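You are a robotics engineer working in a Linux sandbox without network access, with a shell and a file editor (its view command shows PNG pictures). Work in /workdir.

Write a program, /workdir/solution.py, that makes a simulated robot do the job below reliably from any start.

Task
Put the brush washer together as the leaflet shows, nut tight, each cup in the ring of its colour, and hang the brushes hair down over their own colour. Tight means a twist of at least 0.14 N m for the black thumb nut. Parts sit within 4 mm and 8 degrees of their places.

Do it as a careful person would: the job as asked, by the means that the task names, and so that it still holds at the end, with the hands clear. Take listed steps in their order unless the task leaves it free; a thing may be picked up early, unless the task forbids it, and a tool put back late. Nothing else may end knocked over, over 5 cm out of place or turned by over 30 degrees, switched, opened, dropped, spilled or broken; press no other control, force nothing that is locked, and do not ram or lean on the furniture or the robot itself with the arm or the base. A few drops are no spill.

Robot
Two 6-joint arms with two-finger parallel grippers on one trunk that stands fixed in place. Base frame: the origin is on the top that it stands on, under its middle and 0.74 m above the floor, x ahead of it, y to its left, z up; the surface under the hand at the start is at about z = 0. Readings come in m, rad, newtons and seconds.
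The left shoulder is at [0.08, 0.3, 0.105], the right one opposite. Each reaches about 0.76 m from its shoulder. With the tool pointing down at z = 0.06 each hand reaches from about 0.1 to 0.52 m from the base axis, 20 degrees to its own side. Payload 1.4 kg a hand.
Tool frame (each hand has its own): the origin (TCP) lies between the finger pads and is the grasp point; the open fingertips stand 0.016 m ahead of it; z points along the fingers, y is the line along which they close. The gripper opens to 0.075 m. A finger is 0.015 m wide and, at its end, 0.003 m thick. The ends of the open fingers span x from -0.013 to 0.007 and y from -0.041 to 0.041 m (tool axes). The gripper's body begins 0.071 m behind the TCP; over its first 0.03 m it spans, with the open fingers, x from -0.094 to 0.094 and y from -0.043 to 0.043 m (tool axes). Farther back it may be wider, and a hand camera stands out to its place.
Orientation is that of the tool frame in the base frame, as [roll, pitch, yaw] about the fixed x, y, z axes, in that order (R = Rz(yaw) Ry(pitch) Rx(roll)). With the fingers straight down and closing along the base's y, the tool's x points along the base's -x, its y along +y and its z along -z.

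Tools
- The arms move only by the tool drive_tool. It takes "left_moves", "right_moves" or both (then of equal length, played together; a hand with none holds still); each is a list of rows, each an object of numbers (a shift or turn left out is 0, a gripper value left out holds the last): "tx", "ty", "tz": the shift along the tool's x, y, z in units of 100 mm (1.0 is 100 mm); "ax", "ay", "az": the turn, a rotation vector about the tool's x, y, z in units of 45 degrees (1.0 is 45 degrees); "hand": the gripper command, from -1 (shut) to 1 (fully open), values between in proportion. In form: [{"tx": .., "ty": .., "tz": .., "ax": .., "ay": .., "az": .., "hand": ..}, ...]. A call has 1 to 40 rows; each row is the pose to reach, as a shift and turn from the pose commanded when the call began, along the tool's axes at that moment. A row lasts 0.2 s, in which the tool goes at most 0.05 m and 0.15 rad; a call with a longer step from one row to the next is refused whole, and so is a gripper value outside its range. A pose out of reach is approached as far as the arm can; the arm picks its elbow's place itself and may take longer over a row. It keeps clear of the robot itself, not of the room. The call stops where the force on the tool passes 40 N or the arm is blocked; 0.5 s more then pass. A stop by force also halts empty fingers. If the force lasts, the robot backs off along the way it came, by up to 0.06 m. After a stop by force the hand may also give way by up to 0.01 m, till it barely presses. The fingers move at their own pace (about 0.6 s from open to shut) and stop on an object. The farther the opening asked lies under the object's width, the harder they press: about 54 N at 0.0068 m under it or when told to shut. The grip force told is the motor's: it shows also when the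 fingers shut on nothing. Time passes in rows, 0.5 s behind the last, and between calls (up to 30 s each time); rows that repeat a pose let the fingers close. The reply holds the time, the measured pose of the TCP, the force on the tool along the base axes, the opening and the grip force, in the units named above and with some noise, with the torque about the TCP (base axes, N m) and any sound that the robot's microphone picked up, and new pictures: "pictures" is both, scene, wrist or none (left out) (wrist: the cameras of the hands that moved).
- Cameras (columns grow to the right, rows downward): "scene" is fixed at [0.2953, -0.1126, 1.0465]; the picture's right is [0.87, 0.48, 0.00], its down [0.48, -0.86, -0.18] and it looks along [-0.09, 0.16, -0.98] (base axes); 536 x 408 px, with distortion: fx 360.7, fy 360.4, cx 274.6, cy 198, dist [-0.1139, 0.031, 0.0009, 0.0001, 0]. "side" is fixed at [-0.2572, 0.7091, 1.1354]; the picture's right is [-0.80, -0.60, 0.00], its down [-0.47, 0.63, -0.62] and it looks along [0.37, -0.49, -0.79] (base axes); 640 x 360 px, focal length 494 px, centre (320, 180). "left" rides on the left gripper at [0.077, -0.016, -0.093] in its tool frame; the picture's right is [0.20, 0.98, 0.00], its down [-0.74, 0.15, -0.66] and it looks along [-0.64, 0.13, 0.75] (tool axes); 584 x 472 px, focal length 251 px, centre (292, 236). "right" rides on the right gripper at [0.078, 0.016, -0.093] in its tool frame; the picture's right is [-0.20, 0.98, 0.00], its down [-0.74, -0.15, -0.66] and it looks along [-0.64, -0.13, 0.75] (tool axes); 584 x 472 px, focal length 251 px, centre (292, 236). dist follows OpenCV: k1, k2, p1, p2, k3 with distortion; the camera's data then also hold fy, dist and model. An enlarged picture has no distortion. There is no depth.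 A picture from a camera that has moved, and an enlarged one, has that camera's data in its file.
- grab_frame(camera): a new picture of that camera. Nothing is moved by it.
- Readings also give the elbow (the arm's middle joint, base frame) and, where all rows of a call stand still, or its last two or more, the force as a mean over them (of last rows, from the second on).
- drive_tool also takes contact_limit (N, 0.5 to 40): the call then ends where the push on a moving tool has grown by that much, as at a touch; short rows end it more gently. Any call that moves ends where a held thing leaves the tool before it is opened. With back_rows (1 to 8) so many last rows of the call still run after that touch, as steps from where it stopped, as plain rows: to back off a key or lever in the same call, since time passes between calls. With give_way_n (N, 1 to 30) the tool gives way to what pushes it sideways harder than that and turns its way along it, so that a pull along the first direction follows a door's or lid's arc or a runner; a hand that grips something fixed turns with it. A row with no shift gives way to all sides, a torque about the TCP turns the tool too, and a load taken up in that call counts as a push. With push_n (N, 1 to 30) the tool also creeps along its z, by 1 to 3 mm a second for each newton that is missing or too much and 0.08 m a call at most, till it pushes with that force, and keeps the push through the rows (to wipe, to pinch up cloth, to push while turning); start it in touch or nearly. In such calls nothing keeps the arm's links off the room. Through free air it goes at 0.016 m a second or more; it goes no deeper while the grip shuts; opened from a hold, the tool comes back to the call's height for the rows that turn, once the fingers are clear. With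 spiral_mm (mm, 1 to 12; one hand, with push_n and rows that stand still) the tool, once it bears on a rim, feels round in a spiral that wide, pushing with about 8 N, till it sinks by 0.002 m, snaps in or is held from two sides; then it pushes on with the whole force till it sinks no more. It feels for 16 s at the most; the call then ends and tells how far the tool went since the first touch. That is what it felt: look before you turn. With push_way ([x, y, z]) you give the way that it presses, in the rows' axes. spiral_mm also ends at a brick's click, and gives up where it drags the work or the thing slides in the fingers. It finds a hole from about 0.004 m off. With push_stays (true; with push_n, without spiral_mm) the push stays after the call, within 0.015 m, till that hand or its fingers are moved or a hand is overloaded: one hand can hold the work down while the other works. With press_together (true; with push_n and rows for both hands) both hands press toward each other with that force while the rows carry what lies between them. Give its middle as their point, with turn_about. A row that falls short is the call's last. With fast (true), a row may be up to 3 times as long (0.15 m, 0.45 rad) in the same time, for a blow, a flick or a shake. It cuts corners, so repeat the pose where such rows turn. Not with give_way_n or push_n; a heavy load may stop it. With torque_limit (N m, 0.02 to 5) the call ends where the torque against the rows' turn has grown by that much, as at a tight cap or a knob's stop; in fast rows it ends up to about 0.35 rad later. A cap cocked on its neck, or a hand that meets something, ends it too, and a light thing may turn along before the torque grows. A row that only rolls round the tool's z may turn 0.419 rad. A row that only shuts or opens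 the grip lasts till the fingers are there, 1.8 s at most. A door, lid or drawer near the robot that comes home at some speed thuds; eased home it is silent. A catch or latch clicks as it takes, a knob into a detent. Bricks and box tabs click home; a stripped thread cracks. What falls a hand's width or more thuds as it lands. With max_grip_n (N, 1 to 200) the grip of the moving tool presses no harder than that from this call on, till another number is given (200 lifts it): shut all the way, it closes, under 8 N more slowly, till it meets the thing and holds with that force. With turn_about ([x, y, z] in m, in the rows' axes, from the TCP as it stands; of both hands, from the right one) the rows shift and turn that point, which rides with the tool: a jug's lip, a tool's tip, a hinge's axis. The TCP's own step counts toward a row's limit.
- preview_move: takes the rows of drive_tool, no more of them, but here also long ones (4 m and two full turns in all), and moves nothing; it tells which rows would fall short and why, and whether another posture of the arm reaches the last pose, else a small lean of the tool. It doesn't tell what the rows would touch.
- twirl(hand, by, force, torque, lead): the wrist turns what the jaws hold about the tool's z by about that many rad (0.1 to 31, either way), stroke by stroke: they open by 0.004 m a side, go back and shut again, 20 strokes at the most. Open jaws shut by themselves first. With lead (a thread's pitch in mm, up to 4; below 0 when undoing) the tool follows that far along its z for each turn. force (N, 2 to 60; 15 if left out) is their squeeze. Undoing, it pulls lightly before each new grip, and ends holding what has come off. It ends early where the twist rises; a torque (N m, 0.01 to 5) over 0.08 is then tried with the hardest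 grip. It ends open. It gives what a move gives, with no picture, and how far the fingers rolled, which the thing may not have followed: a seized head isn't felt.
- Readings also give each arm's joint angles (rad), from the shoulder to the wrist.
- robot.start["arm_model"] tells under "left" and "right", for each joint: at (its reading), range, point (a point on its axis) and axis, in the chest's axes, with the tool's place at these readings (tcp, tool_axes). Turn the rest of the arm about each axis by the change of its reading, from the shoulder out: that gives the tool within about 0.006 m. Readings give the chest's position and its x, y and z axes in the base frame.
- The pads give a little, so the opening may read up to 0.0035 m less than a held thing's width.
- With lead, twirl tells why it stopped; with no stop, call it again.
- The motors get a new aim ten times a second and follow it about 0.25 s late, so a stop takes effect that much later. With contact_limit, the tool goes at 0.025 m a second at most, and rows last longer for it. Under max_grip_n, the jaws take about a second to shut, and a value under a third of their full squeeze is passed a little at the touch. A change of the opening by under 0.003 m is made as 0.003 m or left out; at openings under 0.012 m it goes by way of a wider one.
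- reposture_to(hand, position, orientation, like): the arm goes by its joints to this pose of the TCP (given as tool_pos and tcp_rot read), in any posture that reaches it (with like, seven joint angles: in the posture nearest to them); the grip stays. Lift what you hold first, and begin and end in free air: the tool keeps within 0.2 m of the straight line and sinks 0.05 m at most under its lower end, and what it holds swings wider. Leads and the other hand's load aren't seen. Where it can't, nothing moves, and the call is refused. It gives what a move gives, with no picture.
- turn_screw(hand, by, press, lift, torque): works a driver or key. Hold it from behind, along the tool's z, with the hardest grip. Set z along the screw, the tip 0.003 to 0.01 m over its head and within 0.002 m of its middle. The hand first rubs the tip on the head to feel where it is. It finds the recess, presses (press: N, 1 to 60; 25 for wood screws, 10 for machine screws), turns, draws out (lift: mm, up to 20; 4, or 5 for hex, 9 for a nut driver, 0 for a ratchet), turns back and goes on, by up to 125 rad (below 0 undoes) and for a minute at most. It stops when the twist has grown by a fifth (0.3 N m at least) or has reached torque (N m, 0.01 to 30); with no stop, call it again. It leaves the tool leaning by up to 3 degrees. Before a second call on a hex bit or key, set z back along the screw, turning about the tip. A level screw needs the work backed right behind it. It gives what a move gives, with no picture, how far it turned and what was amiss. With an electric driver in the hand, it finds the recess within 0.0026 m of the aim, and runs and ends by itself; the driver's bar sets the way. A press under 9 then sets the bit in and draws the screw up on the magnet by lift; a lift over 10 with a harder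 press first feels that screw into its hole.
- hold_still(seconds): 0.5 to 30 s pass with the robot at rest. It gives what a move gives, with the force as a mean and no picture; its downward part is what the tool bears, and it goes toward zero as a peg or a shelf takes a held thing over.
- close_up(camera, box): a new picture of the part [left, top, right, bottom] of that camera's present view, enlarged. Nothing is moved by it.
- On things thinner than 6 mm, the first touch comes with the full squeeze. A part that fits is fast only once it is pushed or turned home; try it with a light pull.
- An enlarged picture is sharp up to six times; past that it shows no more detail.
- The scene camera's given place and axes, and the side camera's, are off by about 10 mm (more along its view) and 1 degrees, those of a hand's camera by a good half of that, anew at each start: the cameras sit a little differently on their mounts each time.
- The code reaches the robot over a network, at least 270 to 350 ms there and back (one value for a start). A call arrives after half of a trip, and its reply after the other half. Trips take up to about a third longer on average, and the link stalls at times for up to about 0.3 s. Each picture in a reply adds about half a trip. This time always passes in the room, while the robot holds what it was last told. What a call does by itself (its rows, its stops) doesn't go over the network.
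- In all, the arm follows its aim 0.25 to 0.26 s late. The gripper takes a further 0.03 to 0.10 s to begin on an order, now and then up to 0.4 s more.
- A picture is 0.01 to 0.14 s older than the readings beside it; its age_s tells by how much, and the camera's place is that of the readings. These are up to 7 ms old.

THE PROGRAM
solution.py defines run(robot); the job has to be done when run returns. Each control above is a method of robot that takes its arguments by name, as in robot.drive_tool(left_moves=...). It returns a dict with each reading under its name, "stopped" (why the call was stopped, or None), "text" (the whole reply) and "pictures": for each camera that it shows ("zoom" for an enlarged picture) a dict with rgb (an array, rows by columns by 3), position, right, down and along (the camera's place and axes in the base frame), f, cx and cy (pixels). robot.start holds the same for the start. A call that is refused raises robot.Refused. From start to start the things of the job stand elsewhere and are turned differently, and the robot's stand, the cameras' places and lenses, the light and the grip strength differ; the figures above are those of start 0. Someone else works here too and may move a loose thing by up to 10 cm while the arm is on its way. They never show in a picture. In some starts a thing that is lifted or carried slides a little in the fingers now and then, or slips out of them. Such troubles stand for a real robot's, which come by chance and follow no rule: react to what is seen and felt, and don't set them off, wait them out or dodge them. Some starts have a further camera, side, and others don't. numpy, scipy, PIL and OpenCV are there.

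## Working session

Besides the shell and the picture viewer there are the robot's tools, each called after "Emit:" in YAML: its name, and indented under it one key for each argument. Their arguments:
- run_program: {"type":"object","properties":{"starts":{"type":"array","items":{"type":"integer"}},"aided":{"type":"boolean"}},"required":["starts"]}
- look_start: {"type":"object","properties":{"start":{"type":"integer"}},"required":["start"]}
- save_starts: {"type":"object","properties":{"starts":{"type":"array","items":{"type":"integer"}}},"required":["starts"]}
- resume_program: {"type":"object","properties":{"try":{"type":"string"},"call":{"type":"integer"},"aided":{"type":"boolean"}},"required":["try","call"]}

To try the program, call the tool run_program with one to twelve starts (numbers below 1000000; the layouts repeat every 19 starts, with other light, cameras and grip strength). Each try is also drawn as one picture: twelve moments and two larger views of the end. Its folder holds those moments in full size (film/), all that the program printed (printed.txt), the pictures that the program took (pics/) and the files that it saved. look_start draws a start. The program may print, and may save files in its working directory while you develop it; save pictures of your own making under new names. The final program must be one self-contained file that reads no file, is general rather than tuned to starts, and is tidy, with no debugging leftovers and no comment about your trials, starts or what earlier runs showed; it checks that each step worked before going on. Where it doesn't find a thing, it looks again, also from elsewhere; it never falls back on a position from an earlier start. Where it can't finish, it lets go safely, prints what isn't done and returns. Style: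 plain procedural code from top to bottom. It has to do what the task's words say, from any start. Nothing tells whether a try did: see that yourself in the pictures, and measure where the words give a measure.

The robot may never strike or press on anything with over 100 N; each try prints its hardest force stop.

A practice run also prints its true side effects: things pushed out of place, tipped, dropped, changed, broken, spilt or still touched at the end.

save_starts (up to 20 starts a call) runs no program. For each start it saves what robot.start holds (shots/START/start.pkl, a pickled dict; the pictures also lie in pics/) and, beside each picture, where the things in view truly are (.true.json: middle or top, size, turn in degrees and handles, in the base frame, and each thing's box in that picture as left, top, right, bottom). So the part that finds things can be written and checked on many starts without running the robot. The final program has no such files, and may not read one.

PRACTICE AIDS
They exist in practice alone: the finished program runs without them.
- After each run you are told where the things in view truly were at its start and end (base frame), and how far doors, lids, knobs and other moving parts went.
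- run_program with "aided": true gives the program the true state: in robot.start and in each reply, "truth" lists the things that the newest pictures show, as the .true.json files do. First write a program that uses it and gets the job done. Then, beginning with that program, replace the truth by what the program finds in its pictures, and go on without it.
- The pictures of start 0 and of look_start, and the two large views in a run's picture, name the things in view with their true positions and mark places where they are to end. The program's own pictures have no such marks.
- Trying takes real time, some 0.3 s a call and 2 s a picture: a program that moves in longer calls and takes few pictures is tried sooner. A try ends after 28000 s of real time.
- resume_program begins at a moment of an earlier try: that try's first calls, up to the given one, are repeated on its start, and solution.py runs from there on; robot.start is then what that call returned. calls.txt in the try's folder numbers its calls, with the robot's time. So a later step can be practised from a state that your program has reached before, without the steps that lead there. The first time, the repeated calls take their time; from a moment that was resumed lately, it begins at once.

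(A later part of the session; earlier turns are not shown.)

```bash
cd /workdir; ls; ls src dev; wc -l src/*; cat src/1_head.py src/2_arm.py
```

```text
__pycache__
dev
pics
runs
shots
solution.py
src
start0
view
dev:
base0.py
cal008.pkl
dog.py
e1.py
e2.py
e3.py
e4.py
e5.py
e6.py
ed.py
f1.py
f2.py
g1.py
g2.py
g3.py
g4.py
g5.py
g6.py
g7.py
g8.py
geo.py
kin.py
lib.py
mk.sh
mock.py
mont.py
p1.py
p2.py
p3.py
r1.py
t1.py
v1.py
v2.py
v3.py
v4.py

src:
1_head.py
2_arm.py
3_room.py
4a_outline.py
4b_sight.py
4c_find.py
5_plan.py
5b_calib.py
6_job.py
   87 src/1_head.py
  156 src/2_arm.py
  192 src/3_room.py
  216 src/4a_outline.py
  175 src/4b_sight.py
  167 src/4c_find.py
  138 src/5_plan.py
   92 src/5b_calib.py
  353 src/6_job.py
 1576 total
"""Put the brush washer together and hang the brushes.

Things are found by fitting their outlines to pictures: first with the scene
camera, then from close by with a hand's camera. Each arm is calibrated on its
own fingers and on the washer's base. Lengths are in m and angles in rad,
except in the tables of shapes, which are in mm. Poses are 4 x 4 matrices.
"""
import cv2
import numpy as np
from scipy.optimize import least_squares
from scipy.spatial import Delaunay
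from scipy.spatial.transform import Rotation

MM = 1e-3
DEG = np.pi / 180
UP = np.array([0.0, 0.0, 1.0])
HANDS = ("left", "right")
COLOURS = ("blue", "red", "yellow")

CELL = {}    # the robot, its scene camera and the random numbers of the planner
ARMS = {}    # for each hand: calibration, joint angles, opening and what it holds
THINGS = {}  # for each thing: kind, colour, pose and, once fitted in, its seat on the base


class Trouble(Exception):
    """A step did not work as planned."""


# ---------------------------------------------------------------- geometry

def frame(R=np.eye(3), p=np.zeros(3)):
    """Pose from a rotation and a position; either may be a stack."""
    R, p = np.asarray(R), np.asarray(p)
    T = np.zeros(np.broadcast_shapes(R.shape[:-2], p.shape[:-1]) + (4, 4))
    T[..., :3, :3], T[..., :3, 3], T[..., 3, 3] = R, p, 1
    return T


def spin(axis, angle):
    """Rotation about the x, y or z axis (0, 1, 2)."""
    i, j = (axis + 1) % 3, (axis + 2) % 3
    R = np.zeros(np.shape(angle) + (3, 3))
    R[..., axis, axis] = 1
    R[..., i, i] = R[..., j, j] = np.cos(angle)
    R[..., j, i], R[..., i, j] = np.sin(angle), -np.sin(angle)
    return R


def nudge(x):
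    """Pose from a shift and a rotation vector."""
    x = np.asarray(x, float)
    return frame(Rotation.from_rotvec(x[..., 3:]).as_matrix(), x[..., :3])


def gap(A, B):
    """Shift and rotation vector that lead from pose A to pose B, in A's axes."""
    D = np.linalg.inv(A) @ B
    return np.concatenate([D[..., :3, 3], Rotation.from_matrix(D[..., :3, :3]).as_rotvec()], -1)


def carry(T, points):
    """Points given in the frame T, in the frame that T is given in."""
    return np.asarray(points) @ T[:3, :3].T + T[:3, 3]


def shifted(T, shift):
    return frame(p=shift) @ T


def pointing_down(yaw, tilt):
    """Tool axes with the fingers down, tilted away from the hand's camera."""
    return spin(2, yaw) @ np.diag([-1.0, 1.0, -1.0]) @ spin(1, -np.asarray(tilt))


def length(v):
    return np.linalg.norm(v, axis=-1)


def heading(v):
    return np.arctan2(v[..., 1], v[..., 0])


def grid_of(*axes):
    """All combinations of the given values, one to a row."""
    return np.stack(np.meshgrid(*axes, indexing="ij"), -1).reshape(-1, len(axes))


# ---------------------------------------------------------------- arm

SHOULDERS = {"left": np.array([0.06, 0.3, 0.105]), "right": np.array([0.06, -0.3, 0.105])}
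LOWEST = np.array([-2.5, -1.536, 0.035, -1.536, -1.536, -2.059])
HIGHEST = np.array([2.5, 2.059, 3.054, 1.536, 1.536, 2.059])
FRICTION = np.array([4, 8, 8, 5, 8, 6]) * 1e-3  # how far each joint trails its command
READY = np.array([0, 0.45, 1.3, 1.4, 0, 0])
RESTS = {"left": np.array([1.85, 0.15, 1.45, 1.35, 0, 0]),
         "right": np.array([-0.9, -0.35, 1.75, 1.25, 0, 0])}
MOUNTS = {"left": nudge([0.07751, -0.0161, -0.09337, -0.59918, -0.48836, 1.30371]),
          "right": nudge([0.0776, 0.01614, -0.09269, -0.51459, -0.63262, 1.68974])}
WIDEST = 0.075


def links(q):
    """Frames of upper arm, forearm, wrist and tool, from the shoulder's axis."""
    swing, shoulder, elbow, pitch, yaw, roll = np.moveaxis(np.asarray(q), -1, 0)
    upper = frame(spin(2, swing)) @ frame(spin(1, shoulder), [0.02, 0, 0])
    fore = upper @ frame(spin(1, elbow - np.pi / 2), [0, 0, 0.264])
    wrist = fore @ frame(spin(1, pitch), [0.245, 0, 0.06])
    hand = wrist @ frame(spin(2, yaw) @ spin(1, np.pi / 2) @ spin(2, roll), [0.074, 0, 0])
    return upper, fore, wrist, hand @ frame(p=[0.044, 0, 0.1663])


def angles(T):
    """Joint angles for a tool pose from the shoulder's axis; NaN out of reach."""
    W = T[..., :3, 3] - 0.1663 * T[..., :3, 2] - 0.044 * T[..., :3, 0]
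    swing = heading(W)
    R = spin(2, -swing) @ T[..., :3, :3]
    yaw = np.arcsin(np.clip(R[..., 1, 2], -1, 1))
    slope = (np.arctan2(-R[..., 2, 2], R[..., 0, 2]) + np.pi / 2) % (2 * np.pi) - np.pi / 2
    rest = spin(1, -np.pi / 2) @ spin(2, -yaw) @ spin(1, -slope) @ R
    out = length(W[..., :2]) - 0.02 - 0.074 * np.cos(slope)
    high = W[..., 2] + 0.074 * np.sin(slope)
    a, b, d = 0.264, np.hypot(0.245, 0.06), np.hypot(out, high)
    with np.errstate(invalid="ignore"):
        shoulder = np.arctan2(out, high) - np.arccos((a * a + d * d - b * b) / (2 * a * d))
    fore = np.arctan2(a * np.cos(shoulder) - high, out - a * np.sin(shoulder)) + np.arctan2(0.06, 0.245)
    return np.stack([swing, shoulder, fore - shoulder + np.pi / 2, slope - fore, yaw,
                     heading(rest[..., :, 0])], -1)


def tool_pose(hand, q=None):
    """Where the tool truly is at these joint readings (the present ones if left out)."""
    arm = ARMS[hand]
    return shifted(links((arm["q"] if q is None else q) + arm["offsets"])[3], arm["origin"])


def joints_for(hand, T):
    """The joint readings at which the tool truly has this pose."""
    return angles(shifted(T, -ARMS[hand]["origin"])) - ARMS[hand]["offsets"]


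def joint_room(q):
    """Angle to the nearest joint limit."""
    return np.nan_to_num(np.minimum(q - LOWEST, HIGHEST - q).min(-1), nan=-1)


def take_readings(reply):
    for hand in HANDS:
        R = Rotation.from_euler("xyz", reply[hand + "_tcp_rot"]).as_matrix()
        ARMS[hand]["q"] = angles(frame(R, reply[hand + "_tool_pos"] - SHOULDERS[hand]))
        ARMS[hand]["width"] = reply[hand + "_width"]
        ARMS[hand]["posture"] = list(reply[hand + "_joint angles"])
    return reply


def forget_aim(hand):
    """After a stop the commanded pose lies about where the tool has got to."""
    ARMS[hand].update(aim=ARMS[hand]["q"], way=np.zeros(6), aim_known=False)


def drive(hand, aims, opening=None, **limits):
    """Command these joint angles, one set to a row. Returns why it ended early, or None."""
    arm = ARMS[hand]
    for first in range(0, len(aims), 40):
        part = np.clip(aims[first:first + 40], LOWEST, HIGHEST)
        steps = gap(links(arm["aim"])[3], links(part)[3]) / ([0.1] * 3 + [45 * DEG] * 3)
        rows = [dict(zip(("tx", "ty", "tz", "ax", "ay", "az"), step.tolist())) for step in steps]
        if opening is not None:
            rows = [dict(row, hand=float(2 * opening / WIDEST - 1)) for row in rows]
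        reply = take_readings(CELL["robot"].drive_tool(**{hand + "_moves": rows}, **limits))
        arm["aim"] = part[-1]
        dev_reply(hand, reply)  #DEV
        if reply["stopped"] or np.abs(arm["aim"] - arm["q"]).max() > 0.06:
            forget_aim(hand)
            return reply["stopped"] or "the arm fell short"
    return None


def follow(hand, path, opening=None, **limits):
    """Move through these joint angles, leading each joint by what its friction holds it back."""
    arm = ARMS[hand]
    aims, last = [], arm["q"]
    for q in path:
        moving = np.abs(q - last) > 0.0015
        arm["way"] = np.where(moving, np.sign(q - last), arm["way"])
        last = np.where(moving, q, last)
        aims.append(q + FRICTION * arm["way"])
    return drive(hand, np.array(aims), opening, **limits)


def joint_line(a, b, pace=1.0):
    """Joint angles from a to b, in steps that fit into one row each."""
    poses = links(np.linspace(a, b, 21))[3]
    steps = gap(poses[:-1], poses[1:])
    count = 20 * max(length(steps[:, :3]).max() / 0.035, length(steps[:, 3:]).max() / 0.105) / pace
    return np.linspace(a, b, int(count) + 2)[1:]


def straight_line(hand, start, goal, step=0.008):
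    """Joint angles that take the tool along a straight line."""
    way = gap(start, goal)
    count = int(max(length(way[:3]) / step, length(way[3:]) / 0.06)) + 1
    return joints_for(hand, start @ nudge(np.outer(np.arange(1, count + 1) / count, way)))


def slide(hand, goal, step=0.008, **limits):
    """Move the tool straight to the goal. Returns why it ended early, or None."""
    path = straight_line(hand, tool_pose(hand), goal, step)
    if joint_room(path).min() < -0.06:
        raise Trouble("the pose is out of reach")
    return follow(hand, path, **limits)


def settle(hand, goal, within, **limits):
    """Slide down to the goal, and come in anew until the readings agree with it."""
    for tries_left in (3, 2, 1, 0):
        stop = slide(hand, goal, 0.006, **limits)
        miss = np.abs(tool_pose(hand)[:3, 3] - goal[:3, 3])
        if stop or not tries_left or (miss < np.multiply(within, MM)).all():
            return stop
        arm = ARMS[hand]
        arm.update(aim=arm["aim"] + 0.4 * (arm["q"] - joints_for(hand, goal)), aim_known=False)
        slide(hand, shifted(goal, 0.005 * UP), 0.006)


def renew_aim(hand):
    """Command the present pose outright, so that rows count from a known pose again."""
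    arm = ARMS[hand]
    q = np.clip(arm["q"], LOWEST + 0.02, HIGHEST - 0.02)
    T = shifted(links(q)[3], SHOULDERS[hand])
    try:
        take_readings(CELL["robot"].reposture_to(
            hand=hand, position=T[:3, 3].tolist(), like=arm["posture"],
            orientation=Rotation.from_matrix(T[:3, :3]).as_euler("xyz").tolist()))
        arm.update(aim=q, aim_known=True)
    except CELL["robot"].Refused:
        forget_aim(hand)


def set_fingers(hand, opening, force=200):
    drive(hand, np.array([ARMS[hand]["aim"]] * 2), opening, max_grip_n=force)
    return ARMS[hand]["width"]
```

```bash
cd /workdir; cat src/3_room.py src/4a_outline.py
```

```text
# ---------------------------------------------------------------- shapes and clearance

def tube(inner, outer, bottom, top, at=np.eye(4)):
    return at, True, np.array([inner, outer, bottom, top]) * MM


def block(half_x, half_y, bottom, top, at=np.eye(4)):
    return at, False, np.array([half_x, half_y, bottom, top]) * MM


def around(k, radius=0.0):
    """Frame on the k-th of the washer's three spokes."""
    return frame(spin(2, k * 120 * DEG)) @ frame(p=[radius * MM, 0, 0])


HEADROOM = 0.045  # on its way the arm keeps over whatever may stand on the table
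LEAFLET_LEAN = frame(spin(1, 30 * DEG))
SOLIDS = {
    "base": [tube(0, 91.6, 0, 12), tube(8.5, 17, 12, 36)] + [tube(28, 32, 12, 18.5, around(k, 52)) for k in range(3)],
    "cup": [tube(25, 27, 0, 45), tube(0, 26, 0, 2)],
    "grid": [tube(0, 22, 0, 7), tube(0, 3, 7, 40), tube(0, 6, 40, 54)],
    "post": [tube(0, 8, 3, 94), tube(0, 6, 94, 111), tube(0, 3, 111, 126)],
    "hanger": [tube(6.5, 16.5, 0, 20)] + [block(13, 9, 0, 9.5, around(k, 28)) for k in range(3)]
    + [block(12, 27, 0, 10, around(k, 52)) for k in range(3)],
    "nut": [tube(3, 13.5, 0, 16)],
    "brush": [tube(0, 4, 10, 24), tube(0, 5, 24, 140), tube(0, 9.5, 71.5, 76.5), tube(0, 3, 140, 170)],
    "leaflet": [block(5, 215, 0, 325, LEAFLET_LEAN)],
}
# Balls (x, y, z, radius) that enclose a thing while it is carried.
BULK = {
    "cup": [[14 * np.cos(a), 14 * np.sin(a), z, 16] for a in np.arange(6) * 60 * DEG for z in (13, 32)],
    "grid": [[15 * np.cos(a), 15 * np.sin(a), 5, 9] for a in np.arange(6) * 60 * DEG] + [[0, 0, 25, 6]],
    "post": [[0, 0, z, 9] for z in range(8, 125, 11)],
    "hanger": [[*(spin(2, k * 120 * DEG) @ [x, y, 7]), 13] for k in range(3)
               for x, y in ((10, 0), (30, 0), (52, 0), (52, 18), (52, -18))],
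    "nut": [[0, 0, 10, 14]],
    "brush": [[0, 0, z, 6] for z in range(5, 170, 8)],
}
# One finger, layer by layer: z, from x, to x, thickness.
FINGER = [(14.5, -6.2, 6.2, 3), (10.5, -10, 6.5, 3.6), (6, -13, 7, 4.2), (1, -17, 7, 4.8), (-4.5, -21, 7.5, 5.4),
          (-11, -25, 8, 6), (-18, -30, 8, 9), (-27, -37, 8, 13), (-38, -53, 8, 17.5), (-50, -76, 9, 23),
          (-62, -94, 12, 27)]
FINGER_BALLS = np.array([[x, t / 2, z, t / 2] for z, a, b, t in FINGER
                         for x in np.linspace(a + t / 2, b - t / 2, int((b - a) / max(t, 5)) + 1)]) * MM
PALM_BALLS = np.array([[x, y, -77, 19] for x in (-78, -53, -28, -4) for y in (-32, -11, 11, 32)]
                      + [[-44, 0, -112, 38], [-44, 0, -140, 38], [-44, 0, -166, 42]]) * MM
LINK_BALLS = [np.array(balls) * MM for balls in (
    [[0, 0, z, 42] for z in (70, 120, 170, 220, 264)],
    [[x, 0, 60, 42] for x in (40, 90, 140, 190)],
    [[0, 0, 0, 50], [35, 0, 40, 42], [74, 0, 60, 44]])]


def hand_balls(hand, opening, camera=True):
    """Balls that fill the hand, in the tool's frame; the fingers' come first."""
    finger = FINGER_BALLS + [0, opening / 2, 0, 0]
    balls = [finger, finger * [1, -1, 1, 1], PALM_BALLS]
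    if camera:
        lens = ARMS[hand]["mount"][:3, 3]
        balls += [np.c_[np.linspace([-0.015, 0, -0.125], lens, 6)[1:], [0.009] * 4 + [0.023]]]
    return np.concatenate(balls)


def placed_balls(T, balls):
    """Balls given in the frame T, or in each of a stack of frames."""
    centres = balls[:, :3] @ np.swapaxes(T[..., :3, :3], -1, -2) + T[..., None, :3, 3]
    return np.concatenate([centres, np.broadcast_to(balls[:, 3:], centres.shape[:-1] + (1,))], -1)


def robot_balls(hand, q, balls):
    """The arm's own balls and the given ones of its hand, in the base frame."""
    frames = [shifted(T, ARMS[hand]["origin"]) for T in links(q + ARMS[hand]["offsets"])]
    return np.concatenate([placed_balls(T, b) for T, b in zip(frames, LINK_BALLS + [balls])], -2)


def solids_of(kind, pose):
    return [(pose @ at, round_, size) for at, round_, size in SOLIDS[kind]]


def fixed_solids():
    """Camera mast, the arms' feet and the rack under the brushes."""
    solids = [tube(0, 58, 0, 80), tube(0, 32, 0, 620, frame(spin(1, -17 * DEG))),
              block(80, 60, 540, 720, frame(p=[-0.11, 0, 0]))]
    solids += [tube(0, 52, 0, 135, frame(p=SHOULDERS[hand] * [1, 1, 0])) for hand in HANDS]
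    return solids + CELL["rack"]


def known_solids(without=()):
    solids = fixed_solids()
    for name, thing in THINGS.items():
        if thing["pose"] is not None and name not in without:
            solids += solids_of(thing["kind"], thing["pose"])
    return solids


def distance_to(solid, points):
    at, round_, (a, b, bottom, top) = solid
    x, y, z = ((points - at[:3, 3]) @ at[:3, :3]).T
    if round_:
        side = np.hypot(x, y) - b
        side = np.maximum(side, a - b - side) if a else side
    else:
        side = outside(np.abs(x) - a, np.abs(y) - b)
    return outside(side, np.maximum(bottom - z, z - top))


def outside(a, b):
    """Distance to a corner, from the distances to its two faces."""
    return np.hypot(np.maximum(a, 0), np.maximum(b, 0)) + np.minimum(np.maximum(a, b), 0)


def clearance(hand, q, opening, load=None, without=(), floor=0.0):
    """Least free distance round the arm for each row of q. load: (kind, pose in the tool)."""
    balls = hand_balls(hand, opening)
    if load:
        balls = np.concatenate([balls, placed_balls(load[1], np.array(BULK[load[0]]) * MM)])
    body = robot_balls(hand, q, balls)
    arm_count = body.shape[1] - len(balls)
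    centres, radii = body[..., :3].reshape(-1, 3), body[..., 3].ravel()
    free = np.minimum(centres[:, 2] - floor, 0.70 - centres[:, 0]).clip(max=0.08)
    if THINGS["leaflet"]["pose"] is not None:
        others = block(60, 500, 0, 300, THINGS["leaflet"]["pose"] @ frame(p=[0, -0.7, 0]) @ LEAFLET_LEAN
                       @ frame(p=[0.05, 0, 0]))
        free = np.minimum(free, distance_to(others, centres))
    upper_arm = np.tile(np.arange(body.shape[1]) < len(LINK_BALLS[0]), len(body))
    for solid in known_solids(without):
        at, _, size = solid
        offset = centres - at[:3, 3]
        reach = np.hypot(size[:2].max() * 1.5, size[3]) + 0.07
        near = np.flatnonzero((np.einsum("ij,ij->i", offset, offset) < reach ** 2) & ~upper_arm)
        free[near] = np.minimum(free[near], distance_to(solid, centres[near]))
    free = (free - radii).reshape(body.shape[:2]).min(1)
    palm = body[:, arm_count + 2 * len(FINGER_BALLS):, None]
    other = HANDS[1 - HANDS.index(hand)]
    own, beside = body[:, None, :len(LINK_BALLS[0]) + 2], robot_balls(other, ARMS[other]["q"], PALM_BALLS[-3:])
    for a, b in ((palm, own), (body[:, ::3, None], beside + [0, 0, 0, 0.04])):
        free = np.minimum(free, (length(a[..., :3] - b[..., :3]) - a[..., 3] - b[..., 3]).min((1, 2)) - 0.008)
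    return free


def route(hand, goal):
    """Waypoints in joint angles from here to the goal, round everything that is known."""
    arm, rng = ARMS[hand], CELL["rng"]
    load = arm["holds"] and (THINGS[arm["holds"]]["kind"], arm["grip"])
    ends = np.array([arm["q"], goal])
    end_room = clearance(hand, ends, arm["width"], load, floor=HEADROOM)

    def free(a, b):
        q = np.linspace(a, b, int(np.abs(b - a).max() / 0.025) + 2)
        needed = (end_room - 0.002 + 0.06 * length(q[:, None] - ends)).min(1).clip(max=0.02)
        return all((clearance(hand, q[k::4], arm["width"], load, floor=HEADROOM) > needed[k::4]).all()
                   for k in (0, 2, 1, 3) if k < len(q))

    if free(*ends):
        return [goal]
    trees = [[[ends[0]]], [[ends[1]]]]
    for count in range(500):
        tree, other = trees[count % 2], trees[1 - count % 2]
        target = ends[0] + rng.uniform(-0.2, 1.2) * (goal - ends[0]) + rng.normal([0, -0.25, 0.1, 0, 0, 0], 0.3)
        target = np.clip(target, LOWEST + 0.05, HIGHEST - 0.05)
        branch = min(tree, key=lambda chain: length(chain[-1] - target))
        step = branch[-1] + (target - branch[-1]) * min(1, rng.uniform(0.2, 0.8) / length(target - branch[-1]))
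        if not free(branch[-1], step):
            continue
        tree.append(branch + [step])
        meeting = min(other, key=lambda chain: length(chain[-1] - step))
        if free(step, meeting[-1]):
            path = (tree[-1] + meeting[::-1])[::1 if count % 2 == 0 else -1]
            short, at = [], 0
            while at < len(path) - 1:
                at = next(k for k in range(len(path) - 1, at, -1) if k == at + 1 or free(path[at], path[k]))
                short.append(path[at])
            return short
    raise Trouble("no free way to the pose")


def travel(hand, goal, opening=None):
    """Go to these joint angles through free air, setting the fingers on the way."""
    arm = ARMS[hand]
    if joint_room(goal) < -0.06:
        raise Trouble("the pose is out of reach")
    if not arm["aim_known"]:
        renew_aim(hand)
    path = [arm["q"]]
    for waypoint in route(hand, goal):
        line = joint_line(path[-1], waypoint, 0.75 if arm["holds"] else 1.0)
        path += [*line, waypoint]
    stop = follow(hand, path[1:], opening)
    check_hold(hand)
    if stop:
        raise Trouble(f"the {hand} arm was stopped on its way: {stop}")


# ---------------------------------------------------------------- outlines

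# An outline is a table of edge points in the thing's frame: place, direction along the edge,
# direction out of the thing, and the mix of red, green and blue that is stronger inside.
SHADES = {"red": [0.7, -0.7, 0], "yellow": [0, 0.7, -0.7], "blue": [-0.7, 0, 0.7], "warm": [0.7, 0, -0.7],
          "dark": [-0.05, -0.35, -0.6], "white": [1, 0, 0], "any": [0, 0, 0],
          "red on white": [0, -1, 0], "yellow on white": [0, 0, -1], "blue on white": [-1, 0, 0]}


def edge_points(places, along, out, shade):
    return np.hstack(np.broadcast_arrays(places, along, out, np.array(SHADES[shade], float)))


def line(a, b, out, shade, count):
    a, b = np.array(a, float), np.array(b, float)
    return edge_points(np.linspace(a, b, count + 2)[1:-1], b - a, out, shade)


def spokes(turns):
    return np.c_[np.cos(turns), np.sin(turns), 0 * turns]


def circle(radius, height, shade, count):
    out = spokes(np.arange(count) * 2 * np.pi / count)
    return edge_points(radius * out + height * UP, np.cross(UP, out), out, shade)


def facing(points, eye):
    return np.einsum("ij,ij->i", eye - points[:, :3], points[:, 6:9]) > 0


def rim(eye, radius, bottom, top, shade, count, hollow=False):
    """The two half circles that bound a round wall as seen from the eye."""
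    points = circle(radius, top, shade, count)
    if hollow:
        points[:, 6:9] *= -1
    near = facing(points, eye)
    points[near if eye[2] > bottom else ~near, 2] = bottom
    return points


def flanks(eye, profile, shade, count):
    """The two sides of a turned shape, given as (height, radius) pairs."""
    parts = []
    for (z0, r0), (z1, r1) in zip(profile, profile[1:]):
        z, r = np.linspace([z0, r0], [z1, r1], 2 * count + 1)[1::2].T
        slope = (r1 - r0) / (z1 - z0)
        cosine = (r + slope * (eye[2] - z)) / max(length(eye[:2]), 1)
        for side in (-1, 1):
            out = spokes(heading(eye) + side * np.arccos(cosine.clip(-1, 1)))
            points = edge_points(r[:, None] * out + np.outer(z, UP), slope * out + UP, out, shade)
            parts.append(points[np.abs(cosine) < 0.95])
    return np.vstack(parts)


def band(eye, radius, height, way, shade):
    """The edge across a rod, on the side that faces the eye."""
    out = spokes(heading(eye) + np.linspace(-0.6, 0.6, 4))
    return edge_points(radius * out + height * UP, np.cross(UP, out), way * UP, shade)


def corners(across, height):
    return across / 3 ** 0.5 * spokes(np.arange(6) * 60 * DEG) + height * UP


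def socket(across, height):
    ends = corners(across, height)
    return np.vstack([line(a, b, (a + b) * [1, 1, 0], "dark", 4) for a, b in zip(ends, np.roll(ends, 1, 0))])


def on_spokes(eye, part):
    """A part that stands 52 mm out on each of the three spokes."""
    parts = []
    for k in range(3):
        R, at = spin(2, k * 120 * DEG), 52 * spokes(np.array([k * 120 * DEG]))[0]
        points = part((eye - at) @ R, COLOURS[k])
        parts.append(np.c_[points[:, :3] @ R.T + at, points[:, 3:6] @ R.T, points[:, 6:9] @ R.T, points[:, 9:]])
    return np.vstack(parts)


def base_outline(eye, _):
    def ring(eye, colour):
        shade = colour + " on white"
        return np.vstack([rim(eye, 32, 12, 18.5, shade, 36), rim(eye, 28, 12, 18.5, shade, 24, hollow=True)])

    plate = circle(91.6, 12, "white", 72)
    return np.vstack([plate[~facing(plate, eye * [0.6, 0.6, 1])], on_spokes(eye, ring), socket(16.4, 36)])


def cup_outline(eye, thing):
    colour = thing["colour"]
    return np.vstack([rim(eye, 25, 45, 45, colour + " on white", 40, hollow=True),
                      rim(eye, 27, 0, 44.6, colour, 40), flanks(eye, [(4, 27), (43, 27)], colour, 8)])


def grid_outline(eye, _):
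    return np.vstack([rim(eye, 22, 0, 7, "dark", 40), rim(eye, 5.8, 40, 54, "dark", 12),
                      flanks(eye, [(41, 6), (53, 6)], "dark", 4), flanks(eye, [(22, 3), (38, 3)], "dark", 3)])


def nut_outline(eye, _):
    return np.vstack([rim(eye, 13.6, 0, 16, "dark", 36), flanks(eye, [(1, 13.8), (15, 13.8)], "dark", 4),
                      circle(3, 16, "dark", 8)])


def post_outline(eye, _):
    parts = [flanks(eye, [(115, 3), (125, 3)], "any", 3), band(eye, 2, 126, 1, "any")]
    for across, bottom, top, count in ((16, 3, 94, 10), (12, 96, 110.5, 3)):
        ends = corners(across, 0)
        faces = ends + np.roll(ends, 1, 0)
        seen = np.einsum("ij,ij->i", faces, eye - ends) > 0.25 * length(faces) * length(eye[:2])
        for k in range(6):
            if seen[k] or seen[(k + 1) % 6]:
                parts.append(line(ends[k] + bottom * UP, ends[k] + top * UP, np.cross(UP, eye), "any", count))
            if seen[k]:
                parts.append(line(ends[k] + top * UP, ends[k - 1] + top * UP, UP, "any", 2))
            if seen[k] and bottom < 10:
                parts.append(line(ends[k] + bottom * UP, ends[k - 1] + bottom * UP, UP, "any", 2))
    return np.vstack(parts)


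def hanger_outline(eye, _):
    def head(eye, _):
        parts = []
        for side in (-1, 1):
            parts.append(circle(6.25, 10, "dark", 12) + np.r_[0, 15 * side, np.zeros(10)])
            walls = np.vstack([line([-7, 27 * side, 10], [7, 27 * side, 10], [0, side, 0], "white", 3),
                               line([-33, 9 * side, 9.5], [-13, 9 * side, 9.5], [0, side, 0], "white", 4),
                               line([12 * side, 8, 10], [12 * side, 23, 10], [side, 0, 0], "white", 3),
                               line([12 * side, -8, 10], [12 * side, -23, 10], [side, 0, 0], "white", 3)])
            parts.append(walls[~facing(walls, eye)])
        return np.vstack(parts)

    return np.vstack([on_spokes(eye, head), socket(12.5, 20), circle(16.5, 20, "any", 18)])


def brush_outline(eye, thing):
    colour = thing["colour"]
    handle = [(79, 5.25), (102, 5.25), (125, 5.2), (148, 4.35), (167, 2.9)]
    return np.vstack([
        flanks(eye, [(3, 1.3), (9, 3.4), (16, 4.8), (23, 4.5)], "warm", 2), band(eye, 4.5, 24, 1, "warm"),
        flanks(eye, [(26, 4.6), (44, 5.2)], "any", 3), band(eye, 5.25, 48.5, -1, colour),
        flanks(eye, [(50, 5.25), (69, 5.25)], colour, 4), flanks(eye, [(72.5, 9.4), (75.5, 9.4)], "dark", 2),
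        band(eye, 8.5 if eye[2] > 74 else 5.3, 71.5, -1, "dark"),
        band(eye, 8.5 if eye[2] < 74 else 5.3, 76.5, 1, "dark"),
        flanks(eye, handle, colour, 4), band(eye, 1.5, 170, 1, colour)])


def leaflet_outline(*_):
    ends = carry(LEAFLET_LEAN, [[0, 210, 240], [0, 210, 0], [0, -210, 0], [0, -210, 240]])
    return np.vstack([line(a, b, a + b - 2 * ends.mean(0), "white", count)
                      for a, b, count in zip(ends, ends[1:], (18, 40, 18))])


def finger_outline(eye, thing):
    parts, half = [], thing["opening"] / MM / 2
    for side in (-1, 1):
        tip, bend, root, inner, back, heel = np.array(
            [[6.24, 3, 16], [7.83, 6.02, -11], [7.7, 21.45, -48], [6.24, 0, 16], [-6.24, 0, 16], [-38.3, 0, -30]]
        ) * [1, side, 1] + [0, side * half, 0]
        parts += [line(tip, bend, [0, side, 0], "dark", 8), line(bend, root, [0, side, 0], "dark", 9),
                  line(inner, tip, UP, "dark", 2)]
        if side * eye[1] < half - 4:
            parts.append(line(back, heel, [0, -side, 0], "dark", 14))
        if side * eye[1] < half - 12:
            parts.append(line(inner, back, [0, -side, 0], "dark", 3))
    return np.vstack(parts)


OUTLINES = {"base": base_outline, "cup": cup_outline, "grid": grid_outline, "nut": nut_outline,
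            "post": post_outline, "hanger": hanger_outline, "brush": brush_outline,
            "leaflet": leaflet_outline, "fingers": finger_outline}


def blocked_by(solid, points, eye):
    """Which of the points the solid hides from the eye."""
    at, round_, (a, b, bottom, top) = solid
    skin = 0.9 * MM
    start = (points - at[:3, 3]) @ at[:3, :3]
    way = (eye - points) @ at[:3, :3] + 1e-9
    cuts = [(np.array([[bottom + skin], [top - skin]]) - start[:, 2]) / way[:, 2]]
    if round_:
        square = np.einsum("ij,ij->i", way[:, :2], way[:, :2])
        middle = -np.einsum("ij,ij->i", start[:, :2], way[:, :2]) / square
        inside = (b - skin) ** 2 - length(start[:, :2] + middle[:, None] * way[:, :2]) ** 2
        cuts.append(middle + np.array([[-1], [1]]) * np.sqrt(inside.clip(0) / square))
    else:
        cuts += [(np.array([[skin - half], [half - skin]]) - start[:, k]) / way[:, k] for k, half in enumerate((a, b))]
    enter, leave = np.min(cuts, 1).max(0).clip(0), np.max(cuts, 1).min(0).clip(max=1)
    hit = leave > enter
    if round_ and a:
        hit &= np.maximum(*[length(start[:, :2] + t[:, None] * way[:, :2]) for t in (enter, leave)]) > a + skin
    return hit


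def hidden(points, eye, solids, balls=()):
    hit = np.zeros(len(points), bool)
    for solid in solids:
        hit |= blocked_by(solid, points, eye)
    if len(balls):
        way, to_ball = points - eye, balls[:, :3] - eye
        share = ((way @ to_ball.T) / length(way)[:, None] ** 2).clip(0, 1)
        hit |= (length(share[..., None] * way[:, None] - to_ball) < balls[:, 3]).any(1)
    return hit


def outline(view, thing, pose):
    """Edge points of the thing at this pose, in the base frame, but for those that it hides itself."""
    eye = (view["pose"][:3, 3] - pose[:3, 3]) @ pose[:3, :3]
    points = OUTLINES[thing["kind"]](eye / MM, thing)
    if thing["kind"] not in ("leaflet", "fingers", "post", "brush"):
        points = points[~hidden(points[:, :3] * MM, eye, SOLIDS[thing["kind"]])]
    R = pose[:3, :3]
    return np.c_[carry(pose, points[:, :3] * MM), points[:, 3:6] @ R.T, points[:, 6:9] @ R.T, points[:, 9:]]
```

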